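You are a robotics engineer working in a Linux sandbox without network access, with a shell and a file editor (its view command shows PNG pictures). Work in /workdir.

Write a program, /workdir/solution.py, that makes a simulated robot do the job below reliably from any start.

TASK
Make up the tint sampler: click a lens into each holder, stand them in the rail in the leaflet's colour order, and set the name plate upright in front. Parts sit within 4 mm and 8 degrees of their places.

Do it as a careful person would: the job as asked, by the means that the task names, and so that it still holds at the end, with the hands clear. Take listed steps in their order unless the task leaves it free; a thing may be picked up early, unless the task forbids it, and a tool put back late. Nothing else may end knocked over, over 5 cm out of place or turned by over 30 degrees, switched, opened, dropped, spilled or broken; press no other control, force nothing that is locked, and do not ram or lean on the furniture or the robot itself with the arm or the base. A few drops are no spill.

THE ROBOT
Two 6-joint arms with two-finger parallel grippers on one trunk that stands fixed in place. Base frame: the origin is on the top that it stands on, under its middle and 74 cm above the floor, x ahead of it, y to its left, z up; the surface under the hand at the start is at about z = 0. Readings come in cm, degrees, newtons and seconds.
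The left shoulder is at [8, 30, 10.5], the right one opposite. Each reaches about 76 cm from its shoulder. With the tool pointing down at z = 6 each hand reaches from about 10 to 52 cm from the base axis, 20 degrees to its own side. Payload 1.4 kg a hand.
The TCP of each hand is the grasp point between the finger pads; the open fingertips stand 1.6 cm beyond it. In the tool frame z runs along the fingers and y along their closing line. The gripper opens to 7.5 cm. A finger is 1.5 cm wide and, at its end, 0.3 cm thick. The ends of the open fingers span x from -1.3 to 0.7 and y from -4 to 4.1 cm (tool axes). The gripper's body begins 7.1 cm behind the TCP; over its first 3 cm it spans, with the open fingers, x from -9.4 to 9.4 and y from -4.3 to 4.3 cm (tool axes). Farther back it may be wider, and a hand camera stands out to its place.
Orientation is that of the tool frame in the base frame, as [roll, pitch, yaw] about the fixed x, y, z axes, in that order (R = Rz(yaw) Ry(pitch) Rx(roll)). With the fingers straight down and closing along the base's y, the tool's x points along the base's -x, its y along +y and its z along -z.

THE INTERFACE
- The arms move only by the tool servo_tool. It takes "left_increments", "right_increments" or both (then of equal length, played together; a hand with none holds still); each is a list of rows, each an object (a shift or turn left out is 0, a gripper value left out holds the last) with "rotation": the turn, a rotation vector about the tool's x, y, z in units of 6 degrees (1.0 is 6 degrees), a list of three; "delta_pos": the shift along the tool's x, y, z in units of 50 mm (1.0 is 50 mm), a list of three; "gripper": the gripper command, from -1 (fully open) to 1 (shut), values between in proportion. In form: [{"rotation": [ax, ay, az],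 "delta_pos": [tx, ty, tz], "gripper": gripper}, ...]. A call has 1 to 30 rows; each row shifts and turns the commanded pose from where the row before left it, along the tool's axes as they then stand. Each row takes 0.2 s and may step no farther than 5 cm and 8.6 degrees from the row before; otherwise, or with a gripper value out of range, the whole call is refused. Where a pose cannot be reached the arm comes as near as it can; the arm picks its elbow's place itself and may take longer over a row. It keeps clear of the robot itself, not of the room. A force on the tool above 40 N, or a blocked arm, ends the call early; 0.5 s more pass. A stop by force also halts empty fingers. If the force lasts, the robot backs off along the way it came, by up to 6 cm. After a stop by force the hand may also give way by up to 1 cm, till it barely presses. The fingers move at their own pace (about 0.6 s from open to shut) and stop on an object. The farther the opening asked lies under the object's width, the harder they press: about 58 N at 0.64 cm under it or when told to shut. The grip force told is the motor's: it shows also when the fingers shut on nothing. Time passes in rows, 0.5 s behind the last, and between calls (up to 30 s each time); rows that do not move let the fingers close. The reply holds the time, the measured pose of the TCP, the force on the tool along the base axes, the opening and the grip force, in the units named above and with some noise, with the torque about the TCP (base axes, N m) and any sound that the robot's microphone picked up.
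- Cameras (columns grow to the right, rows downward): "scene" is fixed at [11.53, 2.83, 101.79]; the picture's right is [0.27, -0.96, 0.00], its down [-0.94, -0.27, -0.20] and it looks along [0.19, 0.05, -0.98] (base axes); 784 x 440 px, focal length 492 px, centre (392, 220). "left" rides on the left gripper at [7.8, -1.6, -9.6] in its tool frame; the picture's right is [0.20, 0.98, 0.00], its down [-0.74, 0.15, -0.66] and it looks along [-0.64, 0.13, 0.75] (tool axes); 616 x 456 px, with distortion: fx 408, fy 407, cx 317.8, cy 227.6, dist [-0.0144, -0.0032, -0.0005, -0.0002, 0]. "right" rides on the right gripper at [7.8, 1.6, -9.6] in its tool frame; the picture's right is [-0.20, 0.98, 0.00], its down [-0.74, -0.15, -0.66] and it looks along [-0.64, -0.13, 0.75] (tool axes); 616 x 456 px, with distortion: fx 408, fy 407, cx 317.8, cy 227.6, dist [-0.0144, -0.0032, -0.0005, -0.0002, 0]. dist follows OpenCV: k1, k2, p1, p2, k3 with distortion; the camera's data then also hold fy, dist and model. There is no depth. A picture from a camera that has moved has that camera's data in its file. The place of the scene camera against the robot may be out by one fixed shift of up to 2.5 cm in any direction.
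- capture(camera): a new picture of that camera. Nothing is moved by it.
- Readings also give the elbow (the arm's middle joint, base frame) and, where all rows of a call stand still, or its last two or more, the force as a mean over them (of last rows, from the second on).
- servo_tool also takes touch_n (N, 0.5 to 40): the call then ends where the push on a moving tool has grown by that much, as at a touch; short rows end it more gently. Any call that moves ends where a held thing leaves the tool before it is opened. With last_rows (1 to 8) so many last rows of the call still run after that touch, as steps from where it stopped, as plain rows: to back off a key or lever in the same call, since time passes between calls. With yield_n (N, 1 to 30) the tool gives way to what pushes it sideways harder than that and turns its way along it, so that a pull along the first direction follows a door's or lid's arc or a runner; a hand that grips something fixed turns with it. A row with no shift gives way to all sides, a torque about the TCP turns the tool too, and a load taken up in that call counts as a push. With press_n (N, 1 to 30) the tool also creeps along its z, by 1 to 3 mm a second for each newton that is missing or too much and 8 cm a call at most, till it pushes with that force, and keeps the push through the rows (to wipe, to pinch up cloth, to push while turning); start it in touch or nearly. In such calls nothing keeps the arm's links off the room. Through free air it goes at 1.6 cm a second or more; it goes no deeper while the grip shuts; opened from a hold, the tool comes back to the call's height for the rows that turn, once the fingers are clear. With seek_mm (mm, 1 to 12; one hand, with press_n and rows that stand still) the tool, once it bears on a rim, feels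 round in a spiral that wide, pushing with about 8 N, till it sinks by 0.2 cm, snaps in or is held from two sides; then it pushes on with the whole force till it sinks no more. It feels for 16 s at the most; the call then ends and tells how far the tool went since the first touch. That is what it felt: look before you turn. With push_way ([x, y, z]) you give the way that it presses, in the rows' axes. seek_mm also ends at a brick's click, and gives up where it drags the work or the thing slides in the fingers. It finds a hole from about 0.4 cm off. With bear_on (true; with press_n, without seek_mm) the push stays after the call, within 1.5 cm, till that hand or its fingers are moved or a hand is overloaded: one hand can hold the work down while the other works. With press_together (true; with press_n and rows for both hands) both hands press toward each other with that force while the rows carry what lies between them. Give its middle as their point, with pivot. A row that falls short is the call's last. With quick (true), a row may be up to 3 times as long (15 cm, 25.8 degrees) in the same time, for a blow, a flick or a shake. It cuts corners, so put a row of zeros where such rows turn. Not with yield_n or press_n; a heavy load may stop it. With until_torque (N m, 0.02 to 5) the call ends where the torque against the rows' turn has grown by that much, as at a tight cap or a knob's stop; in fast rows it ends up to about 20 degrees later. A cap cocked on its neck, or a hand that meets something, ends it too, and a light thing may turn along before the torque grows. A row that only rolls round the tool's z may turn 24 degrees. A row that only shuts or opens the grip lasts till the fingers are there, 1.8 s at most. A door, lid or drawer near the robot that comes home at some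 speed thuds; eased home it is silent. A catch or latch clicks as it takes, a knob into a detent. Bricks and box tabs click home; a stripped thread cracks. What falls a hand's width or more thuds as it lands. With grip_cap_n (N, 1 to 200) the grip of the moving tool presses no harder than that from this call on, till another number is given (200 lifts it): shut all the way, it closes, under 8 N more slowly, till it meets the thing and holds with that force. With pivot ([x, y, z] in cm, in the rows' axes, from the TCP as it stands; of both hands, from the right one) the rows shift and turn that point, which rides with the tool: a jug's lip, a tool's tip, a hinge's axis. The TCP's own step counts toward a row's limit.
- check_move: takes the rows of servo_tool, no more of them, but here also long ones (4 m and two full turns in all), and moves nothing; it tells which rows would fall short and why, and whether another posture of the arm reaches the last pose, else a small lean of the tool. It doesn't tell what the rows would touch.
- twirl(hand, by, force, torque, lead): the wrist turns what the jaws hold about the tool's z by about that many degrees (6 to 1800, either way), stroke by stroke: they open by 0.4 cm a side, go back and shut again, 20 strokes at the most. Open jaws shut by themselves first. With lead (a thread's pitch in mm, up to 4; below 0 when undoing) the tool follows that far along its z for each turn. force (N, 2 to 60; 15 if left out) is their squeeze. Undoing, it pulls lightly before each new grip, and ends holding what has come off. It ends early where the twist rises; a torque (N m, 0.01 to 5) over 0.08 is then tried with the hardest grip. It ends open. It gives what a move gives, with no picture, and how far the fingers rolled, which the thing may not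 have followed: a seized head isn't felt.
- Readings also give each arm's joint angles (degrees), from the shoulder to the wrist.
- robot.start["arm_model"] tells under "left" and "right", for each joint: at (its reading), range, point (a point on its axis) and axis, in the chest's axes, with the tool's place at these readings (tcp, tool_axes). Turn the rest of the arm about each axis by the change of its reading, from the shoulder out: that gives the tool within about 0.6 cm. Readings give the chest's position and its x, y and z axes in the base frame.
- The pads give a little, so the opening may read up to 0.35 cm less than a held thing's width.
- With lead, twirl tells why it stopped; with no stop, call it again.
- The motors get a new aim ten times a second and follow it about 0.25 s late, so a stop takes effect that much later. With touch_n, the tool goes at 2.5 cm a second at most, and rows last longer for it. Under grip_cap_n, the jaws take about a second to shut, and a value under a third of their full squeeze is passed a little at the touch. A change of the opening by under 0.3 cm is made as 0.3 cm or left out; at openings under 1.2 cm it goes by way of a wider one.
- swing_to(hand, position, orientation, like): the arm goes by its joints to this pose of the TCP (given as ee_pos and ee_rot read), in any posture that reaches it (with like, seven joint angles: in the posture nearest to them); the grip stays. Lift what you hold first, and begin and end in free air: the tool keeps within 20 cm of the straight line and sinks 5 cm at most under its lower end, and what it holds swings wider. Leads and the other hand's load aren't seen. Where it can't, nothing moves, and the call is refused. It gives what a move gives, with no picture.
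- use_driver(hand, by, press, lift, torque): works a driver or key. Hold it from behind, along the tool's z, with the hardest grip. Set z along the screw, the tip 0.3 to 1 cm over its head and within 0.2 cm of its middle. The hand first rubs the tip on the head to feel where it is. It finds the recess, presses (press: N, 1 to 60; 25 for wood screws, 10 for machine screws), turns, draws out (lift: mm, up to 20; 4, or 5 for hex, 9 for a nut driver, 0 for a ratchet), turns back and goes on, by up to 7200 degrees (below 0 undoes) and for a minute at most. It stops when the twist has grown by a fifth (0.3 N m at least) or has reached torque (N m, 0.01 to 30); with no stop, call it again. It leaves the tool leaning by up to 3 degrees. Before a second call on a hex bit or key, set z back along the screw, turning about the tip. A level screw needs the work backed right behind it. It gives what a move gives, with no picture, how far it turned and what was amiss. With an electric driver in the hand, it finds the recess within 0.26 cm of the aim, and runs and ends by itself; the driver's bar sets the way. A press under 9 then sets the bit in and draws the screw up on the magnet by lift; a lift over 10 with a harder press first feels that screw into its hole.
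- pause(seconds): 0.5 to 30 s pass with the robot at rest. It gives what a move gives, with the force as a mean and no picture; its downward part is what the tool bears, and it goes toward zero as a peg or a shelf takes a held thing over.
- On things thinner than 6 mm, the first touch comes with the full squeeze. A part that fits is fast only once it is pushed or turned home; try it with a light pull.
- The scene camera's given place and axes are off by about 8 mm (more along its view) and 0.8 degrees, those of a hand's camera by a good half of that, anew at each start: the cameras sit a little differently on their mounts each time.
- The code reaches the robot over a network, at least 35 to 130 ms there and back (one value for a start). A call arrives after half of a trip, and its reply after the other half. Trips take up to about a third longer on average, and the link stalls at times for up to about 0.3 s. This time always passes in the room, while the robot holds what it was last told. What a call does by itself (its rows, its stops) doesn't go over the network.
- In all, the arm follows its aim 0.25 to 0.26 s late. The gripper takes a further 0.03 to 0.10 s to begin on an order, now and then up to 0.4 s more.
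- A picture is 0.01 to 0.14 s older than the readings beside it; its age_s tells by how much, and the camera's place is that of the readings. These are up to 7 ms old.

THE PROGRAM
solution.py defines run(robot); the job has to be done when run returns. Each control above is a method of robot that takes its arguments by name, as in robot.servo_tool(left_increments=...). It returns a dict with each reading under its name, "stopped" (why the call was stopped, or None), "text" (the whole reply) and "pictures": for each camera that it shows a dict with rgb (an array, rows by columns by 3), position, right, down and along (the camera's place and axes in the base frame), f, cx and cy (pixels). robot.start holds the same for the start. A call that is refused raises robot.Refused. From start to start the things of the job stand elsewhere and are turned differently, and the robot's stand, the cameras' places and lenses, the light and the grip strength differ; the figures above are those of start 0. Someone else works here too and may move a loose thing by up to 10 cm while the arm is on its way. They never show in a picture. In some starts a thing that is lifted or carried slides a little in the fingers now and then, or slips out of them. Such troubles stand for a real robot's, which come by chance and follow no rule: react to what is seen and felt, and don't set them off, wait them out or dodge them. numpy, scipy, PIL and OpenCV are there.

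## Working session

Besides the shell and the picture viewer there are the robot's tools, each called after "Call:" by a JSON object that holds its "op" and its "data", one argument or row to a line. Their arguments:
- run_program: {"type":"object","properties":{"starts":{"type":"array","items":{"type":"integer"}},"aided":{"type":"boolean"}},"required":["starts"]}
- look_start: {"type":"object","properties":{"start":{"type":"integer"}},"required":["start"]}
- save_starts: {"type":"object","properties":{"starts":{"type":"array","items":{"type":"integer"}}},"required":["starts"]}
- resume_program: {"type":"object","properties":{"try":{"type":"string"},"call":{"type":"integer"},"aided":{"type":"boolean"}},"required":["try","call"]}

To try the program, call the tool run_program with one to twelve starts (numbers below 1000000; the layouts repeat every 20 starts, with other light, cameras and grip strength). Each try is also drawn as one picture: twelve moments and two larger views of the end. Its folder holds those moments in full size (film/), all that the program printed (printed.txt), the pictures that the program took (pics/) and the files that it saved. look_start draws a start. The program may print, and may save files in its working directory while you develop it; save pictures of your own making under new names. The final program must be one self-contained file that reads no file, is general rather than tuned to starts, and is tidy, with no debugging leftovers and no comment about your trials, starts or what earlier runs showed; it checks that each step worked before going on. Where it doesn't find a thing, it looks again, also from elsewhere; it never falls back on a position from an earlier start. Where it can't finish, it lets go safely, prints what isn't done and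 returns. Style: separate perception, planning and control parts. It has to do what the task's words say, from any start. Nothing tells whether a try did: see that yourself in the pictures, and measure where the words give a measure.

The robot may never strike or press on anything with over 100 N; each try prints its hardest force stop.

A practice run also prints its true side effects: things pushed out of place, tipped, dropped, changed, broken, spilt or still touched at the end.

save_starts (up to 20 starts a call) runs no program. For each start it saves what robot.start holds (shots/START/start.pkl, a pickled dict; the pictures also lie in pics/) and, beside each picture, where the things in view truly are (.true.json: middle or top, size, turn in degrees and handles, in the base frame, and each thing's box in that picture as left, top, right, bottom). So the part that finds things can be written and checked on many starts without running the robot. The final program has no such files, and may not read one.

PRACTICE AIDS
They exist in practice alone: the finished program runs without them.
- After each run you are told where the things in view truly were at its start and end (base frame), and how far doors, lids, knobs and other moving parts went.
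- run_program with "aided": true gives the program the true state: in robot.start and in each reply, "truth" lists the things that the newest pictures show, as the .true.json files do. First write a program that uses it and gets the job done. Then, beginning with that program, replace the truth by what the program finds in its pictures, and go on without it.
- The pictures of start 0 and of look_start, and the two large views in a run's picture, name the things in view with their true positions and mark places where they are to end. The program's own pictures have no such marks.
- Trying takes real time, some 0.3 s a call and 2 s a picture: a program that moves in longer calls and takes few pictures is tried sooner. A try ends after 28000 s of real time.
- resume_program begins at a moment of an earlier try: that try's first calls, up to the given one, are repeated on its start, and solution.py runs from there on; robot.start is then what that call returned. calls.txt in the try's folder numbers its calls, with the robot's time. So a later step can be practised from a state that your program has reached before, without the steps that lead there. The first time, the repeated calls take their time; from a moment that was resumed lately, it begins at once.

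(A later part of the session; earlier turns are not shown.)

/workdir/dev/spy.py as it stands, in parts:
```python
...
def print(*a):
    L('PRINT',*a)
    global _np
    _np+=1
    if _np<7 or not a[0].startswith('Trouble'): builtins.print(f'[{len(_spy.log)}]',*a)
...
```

Call:
{"op": "run_program", "data": {
  "starts": [4120,4121,4122,4123,4124,4125,4126,4127,4128,4129]
}}

```text
start 4120: the program ran to its end; ended at 877 s after 553 calls; force stops 0; side effects: none; picture: runs/035_start4120/film.png
truly, at the start (base frame, cm): black lens holder middle [28.7, 32.1, 1.3], turned -87.0 degrees; black lens holder middle [28.7, 24.0, 1.3], turned -94.0 degrees; black lens holder middle [28.7, 15.3, 1.3], turned -88.0 degrees; black lens holder middle [28.7, 7.0, 1.3], turned -90.0 degrees; black lens holder middle [28.7, -1.3, 1.3], turned -93.0 degrees; black lens holder middle [28.7, -10.0, 1.3], turned -86.0 degrees; black lens holder middle [28.7, -18.1, 1.3], turned -92.0 degrees; cream name plate middle [28.5, -27.5, 2.6], turned 0.0 degrees; yellow lens middle [46.0, 41.5, 2.3], turned -90.0 degrees; orange lens middle [46.0, -20.0, 2.3], turned -90.0 degrees; pink lens middle [38.5, 34.0, 2.3], turned -90.0 degrees; purple lens middle [38.5, -27.5, 2.3], turned -90.0 degrees; blue lens middle [46.0, 34.0, 2.3], turned -90.0 degrees; green lens middle [38.5, -20.0, 2.3], turned -90.0 degrees; grey lens middle [38.5, 41.5, 2.3], turned -90.0 degrees; oak sample stand middle [43.5, 7.0, 3.5], turned -90.0 degrees
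truly, at the end (base frame, cm): black lens holder middle [46.5, 24.4, 7.4], turned -90.0 degrees; black lens holder middle [46.5, 1.2, 7.4], turned -90.0 degrees; black lens holder middle [46.5, 12.8, 7.4], turned -90.0 degrees; black lens holder middle [46.5, -10.4, 7.4], turned -90.0 degrees; black lens holder middle [46.5, 18.6, 7.4], turned -90.0 degrees; black lens holder middle [46.5, -4.6, 7.4], turned -90.0 degrees; black lens holder middle [46.5, 7.0, 7.4], turned -90.0 degrees; cream name plate middle [39.5, 7.0, 4.2], turned 90.0 degrees; yellow lens middle [48.3, 24.4, 9.5], turned -97.0 degrees; orange lens middle [48.3, 18.6, 9.5], turned -60.0 degrees; pink lens middle [48.3, 12.8, 9.5], turned -119.0 degrees; purple lens middle [48.3, 7.0, 9.5], turned -73.0 degrees; blue lens middle [48.3, 1.2, 9.5], turned -99.0 degrees; green lens middle [48.2, -4.6, 9.5], turned -77.0 degrees; grey lens middle [48.2, -10.4, 9.5], turned -143.0 degrees; lens sample board middle [36.0, 7.0, 1.1], turned -90.0 degrees
The tint sampler is made up.

start 4121: the program ran to its end; ended at 906 s after 586 calls; force stops 0; side effects: none; picture: runs/035_start4121/film.png
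truly, at the start (base frame, cm): black lens holder middle [28.7, 22.1, 1.3], turned -87.0 degrees; black lens holder middle [28.7, 14.0, 1.3], turned -94.0 degrees; black lens holder middle [28.7, 5.3, 1.3], turned -88.0 degrees; black lens holder middle [28.7, -3.0, 1.3], turned -90.0 degrees; black lens holder middle [28.7, -20.0, 1.3], turned -86.0 degrees; black lens holder middle [28.7, -28.1, 1.3], turned -92.0 degrees; cream name plate middle [28.5, -37.5, 2.6], turned 0.0 degrees; yellow lens middle [46.0, 31.5, 2.3], turned -90.0 degrees; orange lens middle [46.0, -30.0, 2.3], turned -90.0 degrees; pink lens middle [38.5, 24.0, 2.3], turned -90.0 degrees; purple lens middle [38.5, -37.5, 2.3], turned -90.0 degrees; blue lens middle [46.0, 24.0, 2.3], turned -90.0 degrees; green lens middle [38.5, -30.0, 2.3], turned -90.0 degrees; grey lens middle [38.5, 31.5, 2.3], turned -90.0 degrees; oak sample stand middle [43.5, -3.0, 3.5], turned -90.0 degrees; lens sample board middle [36.0, -3.0, 1.1], turned -90.0 degrees
truly, at the end (base frame, cm): black lens holder middle [46.5, 2.8, 7.4], turned -90.0 degrees; black lens holder middle [46.5, 14.4, 7.4], turned -90.0 degrees; black lens holder middle [46.5, -20.4, 7.4], turned -90.0 degrees; black lens holder middle [46.5, -8.8, 7.4], turned -90.0 degrees; black lens holder middle [46.5, 8.6, 7.4], turned -90.0 degrees; black lens holder middle [46.5, -3.0, 7.4], turned -90.0 degrees; black lens holder middle [46.5, -14.6, 7.4], turned -90.0 degrees; cream name plate middle [39.5, -3.0, 4.2], turned 90.0 degrees; yellow lens middle [48.2, 14.4, 9.5], turned -115.0 degrees; orange lens middle [48.2, 8.6, 9.5], turned -59.0 degrees; pink lens middle [48.2, 2.8, 9.5], turned -98.0 degrees; purple lens middle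 [48.2, -3.0, 9.5], turned -67.0 degrees; blue lens middle [48.2, -8.8, 9.5], turned -127.0 degrees; green lens middle [48.2, -14.6, 9.5], turned -86.0 degrees; grey lens middle [48.2, -20.4, 9.5], turned -132.0 degrees; lens sample board middle [36.0, -3.0, 1.1], turned -90.0 degrees
Trouble: the right camera does not show what was expected.
The tint sampler is made up.

start 4122: the program ran to its end; ended at 868 s after 547 calls; force stops 0; side effects: none; picture: runs/035_start4122/film.png
truly, at the start (base frame, cm): black lens holder middle [28.7, 22.1, 1.3], turned -87.0 degrees; black lens holder middle [28.7, 5.3, 1.3], turned -88.0 degrees; black lens holder middle [28.7, -3.0, 1.3], turned -90.0 degrees; black lens holder middle [28.7, -11.3, 1.3], turned -93.0 degrees; black lens holder middle [28.7, -20.0, 1.3], turned -86.0 degrees; black lens holder middle [28.7, -28.1, 1.3], turned -92.0 degrees; cream name plate middle [28.5, -37.5, 2.6], turned 0.0 degrees; yellow lens middle [46.0, 31.5, 2.3], turned -90.0 degrees; orange lens middle [46.0, -30.0, 2.3], turned -90.0 degrees; pink lens middle [38.5, 24.0, 2.3], turned -90.0 degrees; purple lens middle [38.5, -37.5, 2.3], turned -90.0 degrees; blue lens middle [46.0, 24.0, 2.3], turned -90.0 degrees; green lens middle [38.5, -30.0, 2.3], turned -90.0 degrees; grey lens middle [38.5, 31.5, 2.3], turned -90.0 degrees; oak sample stand middle [43.5, -3.0, 3.5], turned -90.0 degrees; lens sample board middle [36.0, -3.0, 1.1], turned -90.0 degrees
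truly, at the end (base frame, cm): black lens holder middle [46.5, 2.8, 7.4], turned -90.0 degrees; black lens holder middle [46.5, 14.4, 7.4], turned -90.0 degrees; black lens holder middle [46.5, -20.4, 7.4], turned -90.0 degrees; black lens holder middle [46.5, -8.8, 7.4], turned -90.0 degrees; black lens holder middle [46.5, -3.0, 7.4], turned -90.0 degrees; black lens holder middle [46.5, -14.6, 7.4], turned -90.0 degrees; black lens holder middle [46.5, 8.6, 7.4], turned -90.0 degrees; cream name plate middle [39.5, -3.0, 4.2], turned 90.0 degrees; yellow lens middle [48.3, 14.4, 9.5], turned -114.0 degrees; orange lens middle [48.3, 8.6, 9.5], turned -86.0 degrees; pink lens middle [48.3, 2.8, 9.5], turned -97.0 degrees; purple lens middle [48.3, -3.0, 9.5], turned -46.0 degrees; blue lens middle [48.3, -8.8, 9.5], turned -127.0 degrees; green lens middle [48.3, -14.6, 9.5], turned -76.0 degrees; grey lens middle [48.3, -20.4, 9.5], turned -132.0 degrees; brown divider middle [36.5, -45.2, -18.7], turned 0.0 degrees
The tint sampler is made up.

start 4123: the program ran to its end; ended at 835 s after 527 calls; force stops 0; side effects: none; picture: runs/035_start4123/film.png
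truly, at the start (base frame, cm): black lens holder middle [23.7, 27.1, 1.3], turned -87.0 degrees; black lens holder middle [23.7, 19.0, 1.3], turned -94.0 degrees; black lens holder middle [23.7, 10.3, 1.3], turned -88.0 degrees; black lens holder middle [23.7, 2.0, 1.3], turned -90.0 degrees; black lens holder middle [23.7, -6.3, 1.3], turned -93.0 degrees; black lens holder middle [23.7, -23.1, 1.3], turned -92.0 degrees; cream name plate middle [23.5, -32.5, 2.6], turned 0.0 degrees; yellow lens middle [41.0, 36.5, 2.3], turned -90.0 degrees; orange lens middle [41.0, -25.0, 2.3], turned -90.0 degrees; pink lens middle [33.5, 29.0, 2.3], turned -90.0 degrees; purple lens middle [33.5, -32.5, 2.3], turned -90.0 degrees; blue lens middle [41.0, 29.0, 2.3], turned -90.0 degrees; green lens middle [33.5, -25.0, 2.3], turned -90.0 degrees; grey lens middle [33.5, 36.5, 2.3], turned -90.0 degrees; tint sampler leaflet middle [58.6, 11.5, 13.3], turned -93.0 degrees; oak sample stand middle [38.5, 2.0, 3.5], turned -90.0 degrees
truly, at the end (base frame, cm): black lens holder middle [41.5, -3.8, 7.4], turned -90.0 degrees; black lens holder middle [41.5, 7.8, 7.4], turned -90.0 degrees; black lens holder middle [41.5, 19.4, 7.4], turned -90.0 degrees; black lens holder middle [41.5, -15.4, 7.4], turned -90.0 degrees; black lens holder middle [41.5, 13.6, 7.4], turned -90.0 degrees; black lens holder middle [41.5, -9.6, 7.4], turned -90.0 degrees; black lens holder middle [41.5, 2.0, 7.4], turned -90.0 degrees; cream name plate middle [34.5, 2.0, 4.2], turned 90.0 degrees; yellow lens middle [43.3, 19.4, 9.5], turned -137.0 degrees; orange lens middle [43.3, 13.6, 9.5], turned -56.0 degrees; pink lens middle [43.3, 7.8, 9.5], turned -106.0 degrees; purple lens middle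 [43.3, 2.0, 9.5], turned -71.0 degrees; blue lens middle [43.3, -3.8, 9.5], turned -96.0 degrees; green lens middle [43.3, -9.6, 9.5], turned -73.0 degrees; grey lens middle [43.3, -15.4, 9.5], turned -150.0 degrees; lens sample board middle [31.0, 2.0, 1.1], turned -90.0 degrees
The tint sampler is made up.

start 4124: the program ran to its end; ended at 1192 s after 782 calls; force stops 0; side effects: none; picture: runs/035_start4124/film.png
truly, at the start (base frame, cm): black lens holder middle [28.7, 27.1, 1.3], turned -87.0 degrees; black lens holder middle [28.7, 19.0, 1.3], turned -94.0 degrees; black lens holder middle [28.7, 10.3, 1.3], turned -88.0 degrees; black lens holder middle [28.7, 2.0, 1.3], turned -90.0 degrees; black lens holder middle [28.7, -6.3, 1.3], turned -93.0 degrees; black lens holder middle [28.7, -23.1, 1.3], turned -92.0 degrees; cream name plate middle [28.5, -32.5, 2.6], turned 0.0 degrees; yellow lens middle [46.0, 36.5, 2.3], turned -90.0 degrees; orange lens middle [46.0, -25.0, 2.3], turned -90.0 degrees; pink lens middle [38.5, 29.0, 2.3], turned -90.0 degrees; purple lens middle [38.5, -32.5, 2.3], turned -90.0 degrees; blue lens middle [46.0, 29.0, 2.3], turned -90.0 degrees; green lens middle [38.5, -25.0, 2.3], turned -90.0 degrees; grey lens middle [38.5, 36.5, 2.3], turned -90.0 degrees; oak sample stand middle [43.5, 2.0, 3.5], turned -90.0 degrees; lens sample board middle [36.0, 2.0, 1.1], turned -90.0 degrees
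truly, at the end (base frame, cm): black lens holder middle [46.5, 19.4, 7.4], turned -90.0 degrees; black lens holder middle [46.5, 7.8, 7.4], turned -90.0 degrees; black lens holder middle [46.5, -3.8, 7.4], turned -90.0 degrees; black lens holder middle [46.5, -15.4, 7.4], turned -90.0 degrees; black lens holder middle [46.5, 13.6, 7.4], turned -90.0 degrees; black lens holder middle [46.5, -9.6, 7.4], turned -90.0 degrees; black lens holder middle [46.5, 2.0, 7.4], turned -90.0 degrees; cream name plate middle [39.4, 1.9, 4.2], turned 90.0 degrees; yellow lens middle [48.2, 19.4, 9.5], turned -105.0 degrees; orange lens middle [48.2, 13.6, 9.5], turned -59.0 degrees; pink lens middle [48.2, 7.8, 9.5], turned -92.0 degrees; purple lens middle [48.2, 2.0, 9.5], turned -73.0 degrees; blue lens middle [48.2, -3.8, 9.5], turned -121.0 degrees; green lens middle [48.2, -9.6, 9.5], turned -76.0 degrees; grey lens middle [48.2, -15.4, 9.5], turned -144.0 degrees; lens sample board middle [36.0, 2.0, 1.1], turned -90.0 degrees
Trouble: the left arm stopped: stopped in row 4 (left hand): the held thing left the tool; the commanded pose is now the measured one.
Trouble: something holds the right arm off its place.
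Trouble: the name plate does not go into its slot.
Trouble: the name plate is not seen to be home.
Trouble: the name plate does not go into its slot.
The tint sampler is made up.

start 4125: the program ran to its end; ended at 943 s after 569 calls; force stops 0; side effects: none; picture: runs/035_start4125/film.png
truly, at the start (base frame, cm): black lens holder middle [23.7, 12.1, 1.3], turned -87.0 degrees; black lens holder middle [23.7, 4.0, 1.3], turned -94.0 degrees; black lens holder middle [25.2, -4.3, 1.3], turned 91.0 degrees; black lens holder middle [23.7, -21.3, 1.3], turned -93.0 degrees; black lens holder middle [23.7, -30.0, 1.3], turned -86.0 degrees; black lens holder middle [23.7, -38.1, 1.3], turned -92.0 degrees; cream name plate middle [23.5, -47.5, 2.6], turned 0.0 degrees; yellow lens middle [41.0, 21.5, 2.3], turned -90.0 degrees; orange lens middle [41.0, -40.0, 2.3], turned -90.0 degrees; purple lens middle [33.5, -47.5, 2.3], turned -90.0 degrees; blue lens middle [41.0, 14.0, 2.3], turned -90.0 degrees; green lens middle [33.5, -40.0, 2.3], turned -90.0 degrees; grey lens middle [33.5, 21.5, 2.3], turned -90.0 degrees; oak sample stand middle [38.5, -13.0, 3.5], turned -90.0 degrees; lens sample board middle [31.0, -13.0, 1.1], turned -90.0 degrees; tint sampler leaflet middle [60.2, -8.1, 13.3], turned -90.0 degrees
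truly, at the end (base frame, cm): black lens holder middle [41.5, 4.4, 7.4], turned -90.0 degrees; black lens holder middle [41.5, -7.2, 7.4], turned -90.0 degrees; black lens holder middle [41.5, -18.8, 7.4], turned -90.0 degrees; black lens holder middle [41.5, -30.4, 7.4], turned -90.0 degrees; black lens holder middle [41.5, -24.6, 7.4], turned -90.0 degrees; black lens holder middle [41.5, -13.0, 7.4], turned -90.0 degrees; black lens holder middle [41.5, -1.4, 7.4], turned -90.0 degrees; cream name plate middle [34.5, -13.0, 4.2], turned 90.0 degrees; yellow lens middle [43.2, 4.4, 9.5], turned -114.0 degrees; orange lens middle [43.2, -1.4, 9.5], turned -94.0 degrees; pink lens middle [43.2, -7.2, 9.5], turned -103.0 degrees; purple lens middle [43.2, -13.0, 9.5], turned -70.0 degrees; blue lens middle [43.2, -18.8, 9.5], turned 58.0 degrees; green lens middle [43.2, -24.6, 9.5], turned -55.0 degrees; grey lens middle [43.2, -30.4, 9.5], turned 49.0 degrees; lens sample board middle [31.0, -13.0, 1.1], turned -90.0 degrees
The tint sampler is made up.

start 4126: the program ran to its end; ended at 941 s after 581 calls; force stops 0; side effects: none; picture: runs/035_start4126/film.png
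truly, at the start (base frame, cm): black lens holder middle [23.7, 27.1, 1.3], turned -87.0 degrees; black lens holder middle [23.7, 19.0, 1.3], turned -94.0 degrees; black lens holder middle [23.7, 10.3, 1.3], turned -88.0 degrees; black lens holder middle [23.7, 2.0, 1.3], turned -90.0 degrees; black lens holder middle [23.7, -15.0, 1.3], turned -86.0 degrees; black lens holder middle [25.2, -24.7, 1.3], turned -117.0 degrees; cream name plate middle [23.5, -32.5, 2.6], turned 0.0 degrees; yellow lens middle [41.0, 36.5, 2.3], turned -90.0 degrees; orange lens middle [41.0, -25.0, 2.3], turned -90.0 degrees; pink lens middle [33.5, 29.0, 2.3], turned -90.0 degrees; purple lens middle [33.5, -32.5, 2.3], turned -90.0 degrees; blue lens middle [41.0, 29.0, 2.3], turned -90.0 degrees; green lens middle [33.5, -25.0, 2.3], turned -90.0 degrees; grey lens middle [33.5, 36.5, 2.3], turned -90.0 degrees; oak sample stand middle [38.5, 2.0, 3.5], turned -90.0 degrees; tint sampler leaflet middle [58.0, 6.5, 13.3], turned -90.0 degrees
truly, at the end (base frame, cm): black lens holder middle [41.5, 19.4, 7.4], turned -90.0 degrees; black lens holder middle [41.5, 7.8, 7.4], turned -90.0 degrees; black lens holder middle [41.5, -3.8, 7.4], turned -90.0 degrees; black lens holder middle [41.5, -15.4, 7.4], turned -90.0 degrees; black lens holder middle [41.5, 13.6, 7.4], turned -90.0 degrees; black lens holder middle [41.5, -9.6, 7.4], turned -90.0 degrees; black lens holder middle [41.5, 2.0, 7.4], turned -90.0 degrees; cream name plate middle [34.5, 2.1, 4.2], turned 90.0 degrees; yellow lens middle [43.2, 19.4, 9.5], turned -107.0 degrees; orange lens middle [43.2, 13.6, 9.5], turned -56.0 degrees; pink lens middle [43.3, 7.8, 9.5], turned -108.0 degrees; purple lens middle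 [43.3, 2.0, 9.5], turned -56.0 degrees; blue lens middle [43.3, -3.8, 9.5], turned -127.0 degrees; green lens middle [43.3, -9.6, 9.5], turned -74.0 degrees; grey lens middle [43.3, -15.4, 9.5], turned -153.0 degrees; lens sample board middle [31.0, 2.0, 1.1], turned -90.0 degrees
The tint sampler is made up.

start 4127: the program ran to its end; ended at 877 s after 538 calls; force stops 0; side effects: none; picture: runs/035_start4127/film.png
truly, at the start (base frame, cm): black lens holder middle [23.7, 32.1, 1.3], turned -87.0 degrees; black lens holder middle [23.7, 24.0, 1.3], turned -94.0 degrees; black lens holder middle [23.7, 15.3, 1.3], turned -88.0 degrees; black lens holder middle [23.7, 7.0, 1.3], turned -90.0 degrees; black lens holder middle [23.7, -1.3, 1.3], turned -93.0 degrees; black lens holder middle [23.7, -10.0, 1.3], turned -86.0 degrees; black lens holder middle [23.7, -18.1, 1.3], turned -92.0 degrees; cream name plate middle [23.5, -27.5, 2.6], turned 0.0 degrees; yellow lens middle [41.0, 41.5, 2.3], turned -90.0 degrees; orange lens middle [41.0, -20.0, 2.3], turned -90.0 degrees; pink lens middle [33.5, 34.0, 2.3], turned -90.0 degrees; purple lens middle [33.5, -27.5, 2.3], turned -90.0 degrees; blue lens middle [41.0, 34.0, 2.3], turned -90.0 degrees; green lens middle [33.5, -20.0, 2.3], turned -90.0 degrees; grey lens middle [33.5, 41.5, 2.3], turned -90.0 degrees; oak sample stand middle [38.5, 7.0, 3.5], turned -90.0 degrees
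truly, at the end (base frame, cm): black lens holder middle [41.5, 1.2, 7.4], turned -90.0 degrees; black lens holder middle [41.5, 24.4, 7.4], turned -90.0 degrees; black lens holder middle [41.5, 12.8, 7.4], turned -90.0 degrees; black lens holder middle [41.5, -10.4, 7.4], turned -90.0 degrees; black lens holder middle [41.5, 18.6, 7.4], turned -90.0 degrees; black lens holder middle [41.5, 7.0, 7.4], turned -90.0 degrees; black lens holder middle [41.5, -4.6, 7.4], turned -90.0 degrees; cream name plate middle [34.5, 6.9, 4.2], turned 90.0 degrees; yellow lens middle [43.3, 24.4, 9.5], turned -114.0 degrees; orange lens middle [43.3, 18.6, 9.5], turned -57.0 degrees; pink lens middle [43.3, 12.8, 9.5], turned -127.0 degrees; purple lens middle [43.3, 7.0, 9.5], turned -62.0 degrees; blue lens middle [43.3, 1.2, 9.5], turned -92.0 degrees; green lens middle [43.3, -4.6, 9.5], turned -82.0 degrees; grey lens middle [43.3, -10.4, 9.5], turned -156.0 degrees; lens sample board middle [31.0, 7.0, 1.1], turned -90.0 degrees
The tint sampler is made up.

start 4128: the program ran to its end; ended at 909 s after 584 calls; force stops 0; side effects: none; picture: runs/035_start4128/film.png
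truly, at the start (base frame, cm): black lens holder middle [28.7, 27.1, 1.3], turned -87.0 degrees; black lens holder middle [28.7, 19.0, 1.3], turned -94.0 degrees; black lens holder middle [28.7, 10.3, 1.3], turned -88.0 degrees; black lens holder middle [28.7, 2.0, 1.3], turned -90.0 degrees; black lens holder middle [28.7, -6.3, 1.3], turned -93.0 degrees; black lens holder middle [30.4, -13.9, 1.3], turned 94.0 degrees; black lens holder middle [28.7, -23.1, 1.3], turned -92.0 degrees; cream name plate middle [28.5, -32.5, 2.6], turned 0.0 degrees; yellow lens middle [46.0, 36.5, 2.3], turned -90.0 degrees; orange lens middle [46.0, -25.0, 2.3], turned -90.0 degrees; pink lens middle [38.5, 29.0, 2.3], turned -90.0 degrees; purple lens middle [38.5, -32.5, 2.3], turned -90.0 degrees; blue lens middle [46.0, 29.0, 2.3], turned -90.0 degrees; green lens middle [38.5, -25.0, 2.3], turned -90.0 degrees; grey lens middle [38.5, 36.5, 2.3], turned -90.0 degrees; oak sample stand middle [43.5, 2.0, 3.5], turned -90.0 degrees
truly, at the end (base frame, cm): black lens holder middle [46.5, 7.8, 7.4], turned -90.0 degrees; black lens holder middle [46.5, 19.4, 7.4], turned -90.0 degrees; black lens holder middle [46.5, -3.8, 7.4], turned -90.0 degrees; black lens holder middle [46.5, -15.4, 7.4], turned -90.0 degrees; black lens holder middle [46.5, 13.6, 7.4], turned -90.0 degrees; black lens holder middle [46.5, 2.0, 7.4], turned -90.0 degrees; black lens holder middle [46.5, -9.6, 7.4], turned -90.0 degrees; cream name plate middle [39.5, 2.0, 4.2], turned 90.0 degrees; yellow lens middle [48.2, 19.4, 9.5], turned -114.0 degrees; orange lens middle [48.2, 13.6, 9.5], turned -61.0 degrees; pink lens middle [48.2, 7.8, 9.5], turned -96.0 degrees; purple lens middle [48.2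, 2.0, 9.5], turned 118.0 degrees; blue lens middle [48.2, -3.8, 9.5], turned -122.0 degrees; green lens middle [48.2, -9.6, 9.5], turned -84.0 degrees; grey lens middle [48.2, -15.4, 9.5], turned -145.0 degrees; lens sample board middle [36.0, 2.0, 1.1], turned -90.0 degrees
The tint sampler is made up.

start 4129: the program ran to its end; ended at 913 s after 573 calls; force stops 0; side effects: none; picture: runs/035_start4129/film.png
truly, at the start (base frame, cm): black lens holder middle [23.7, 12.1, 1.3], turned -87.0 degrees; black lens holder middle [23.7, 4.0, 1.3], turned -94.0 degrees; black lens holder middle [23.7, -4.7, 1.3], turned -88.0 degrees; black lens holder middle [23.7, -13.0, 1.3], turned -90.0 degrees; black lens holder middle [23.8, -20.4, 1.3], turned 82.0 degrees; black lens holder middle [23.7, -30.0, 1.3], turned -86.0 degrees; black lens holder middle [23.7, -38.1, 1.3], turned -92.0 degrees; cream name plate middle [23.5, -47.5, 2.6], turned 0.0 degrees; yellow lens middle [41.0, 21.5, 2.3], turned -90.0 degrees; orange lens middle [41.0, -40.0, 2.3], turned -90.0 degrees; purple lens middle [33.5, -47.5, 2.3], turned -90.0 degrees; blue lens middle [41.0, 14.0, 2.3], turned -90.0 degrees; green lens middle [33.5, -40.0, 2.3], turned -90.0 degrees; grey lens middle [33.5, 21.5, 2.3], turned -90.0 degrees; oak sample stand middle [38.5, -13.0, 3.5], turned -90.0 degrees; lens sample board middle [31.0, -13.0, 1.1], turned -90.0 degrees
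truly, at the end (base frame, cm): black lens holder middle [41.5, 4.4, 7.4], turned -90.0 degrees; black lens holder middle [41.5, -7.2, 7.4], turned -90.0 degrees; black lens holder middle [41.5, -30.4, 7.4], turned -90.0 degrees; black lens holder middle [41.5, -18.8, 7.4], turned -90.0 degrees; black lens holder middle [41.5, -1.4, 7.4], turned -90.0 degrees; black lens holder middle [41.5, -13.0, 7.4], turned -90.0 degrees; black lens holder middle [41.5, -24.6, 7.4], turned -90.0 degrees; cream name plate middle [34.6, -13.0, 4.2], turned 90.0 degrees; yellow lens middle [43.3, 4.4, 9.5], turned -114.0 degrees; orange lens middle [43.3, -1.4, 9.5], turned 113.0 degrees; pink lens middle [43.3, -7.2, 9.5], turned -104.0 degrees; purple lens middle [43.3, -13.0, 9.5], turned -65.0 degrees; blue lens middle [43.3, -18.8, 9.5], turned -122.0 degrees; green lens middle [43.3, -24.6, 9.5], turned -89.0 degrees; grey lens middle [43.3, -30.4, 9.5], turned -128.0 degrees; lens sample board middle [31.0, -13.0, 1.1], turned -90.0 degrees
The tint sampler is made up.
```

```bash
cd /workdir; python3 - <<'E'
import glob,os
from PIL import Image,ImageDraw
fs=[f for f in sorted(glob.glob('runs/035_start4124/pics/*_left.png')) if 100<int(os.path.basename(f)[:3])]
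print(len(fs))
w,h,cols=140,104,10
im=Image.new('RGB',(cols*w,-(-len(fs)//cols)*h))
for i,f in enumerate(fs):
    t=Image.open(f).convert('RGB').resize((w,h)); ImageDraw.Draw(t).text((2,2),os.path.basename(f)[:3],fill=(255,0,0)); im.paste(t,(i%cols*w,i//cols*h))
im.save('dev/m1.png')
E
cmp solution.py runs/035_start4124/solution.py && echo same
```

```text
57
same
```

View /workdir/dev/m1.png

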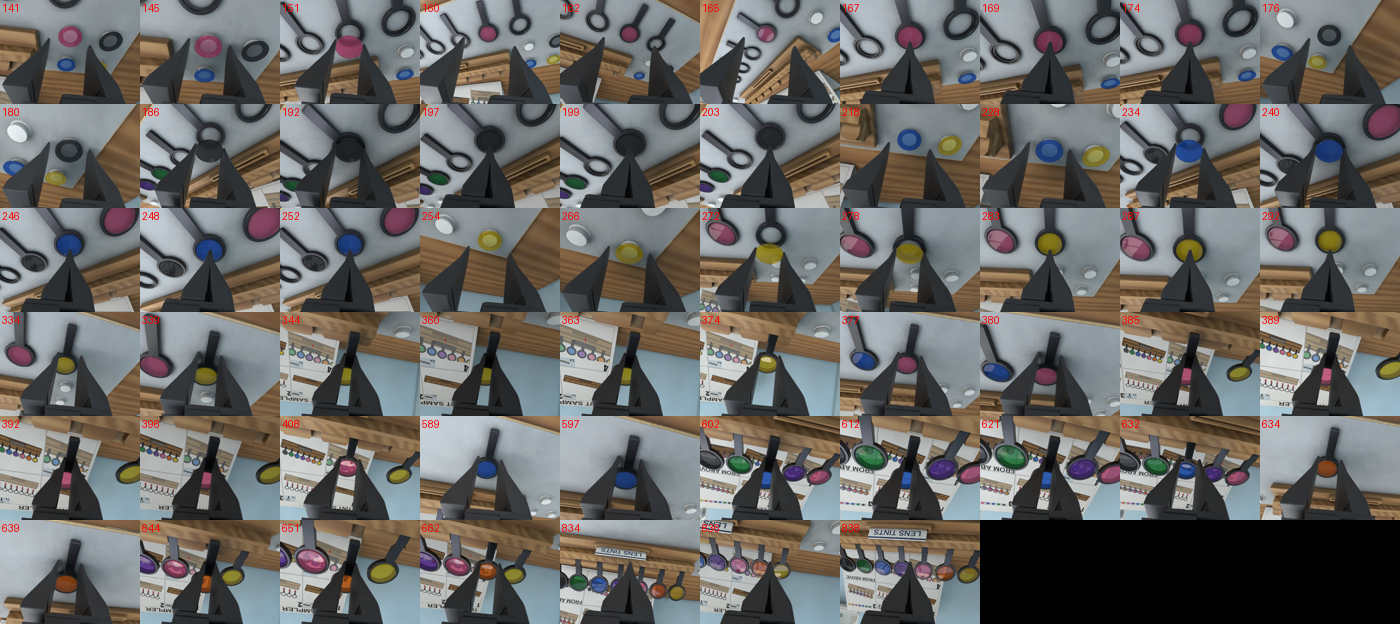

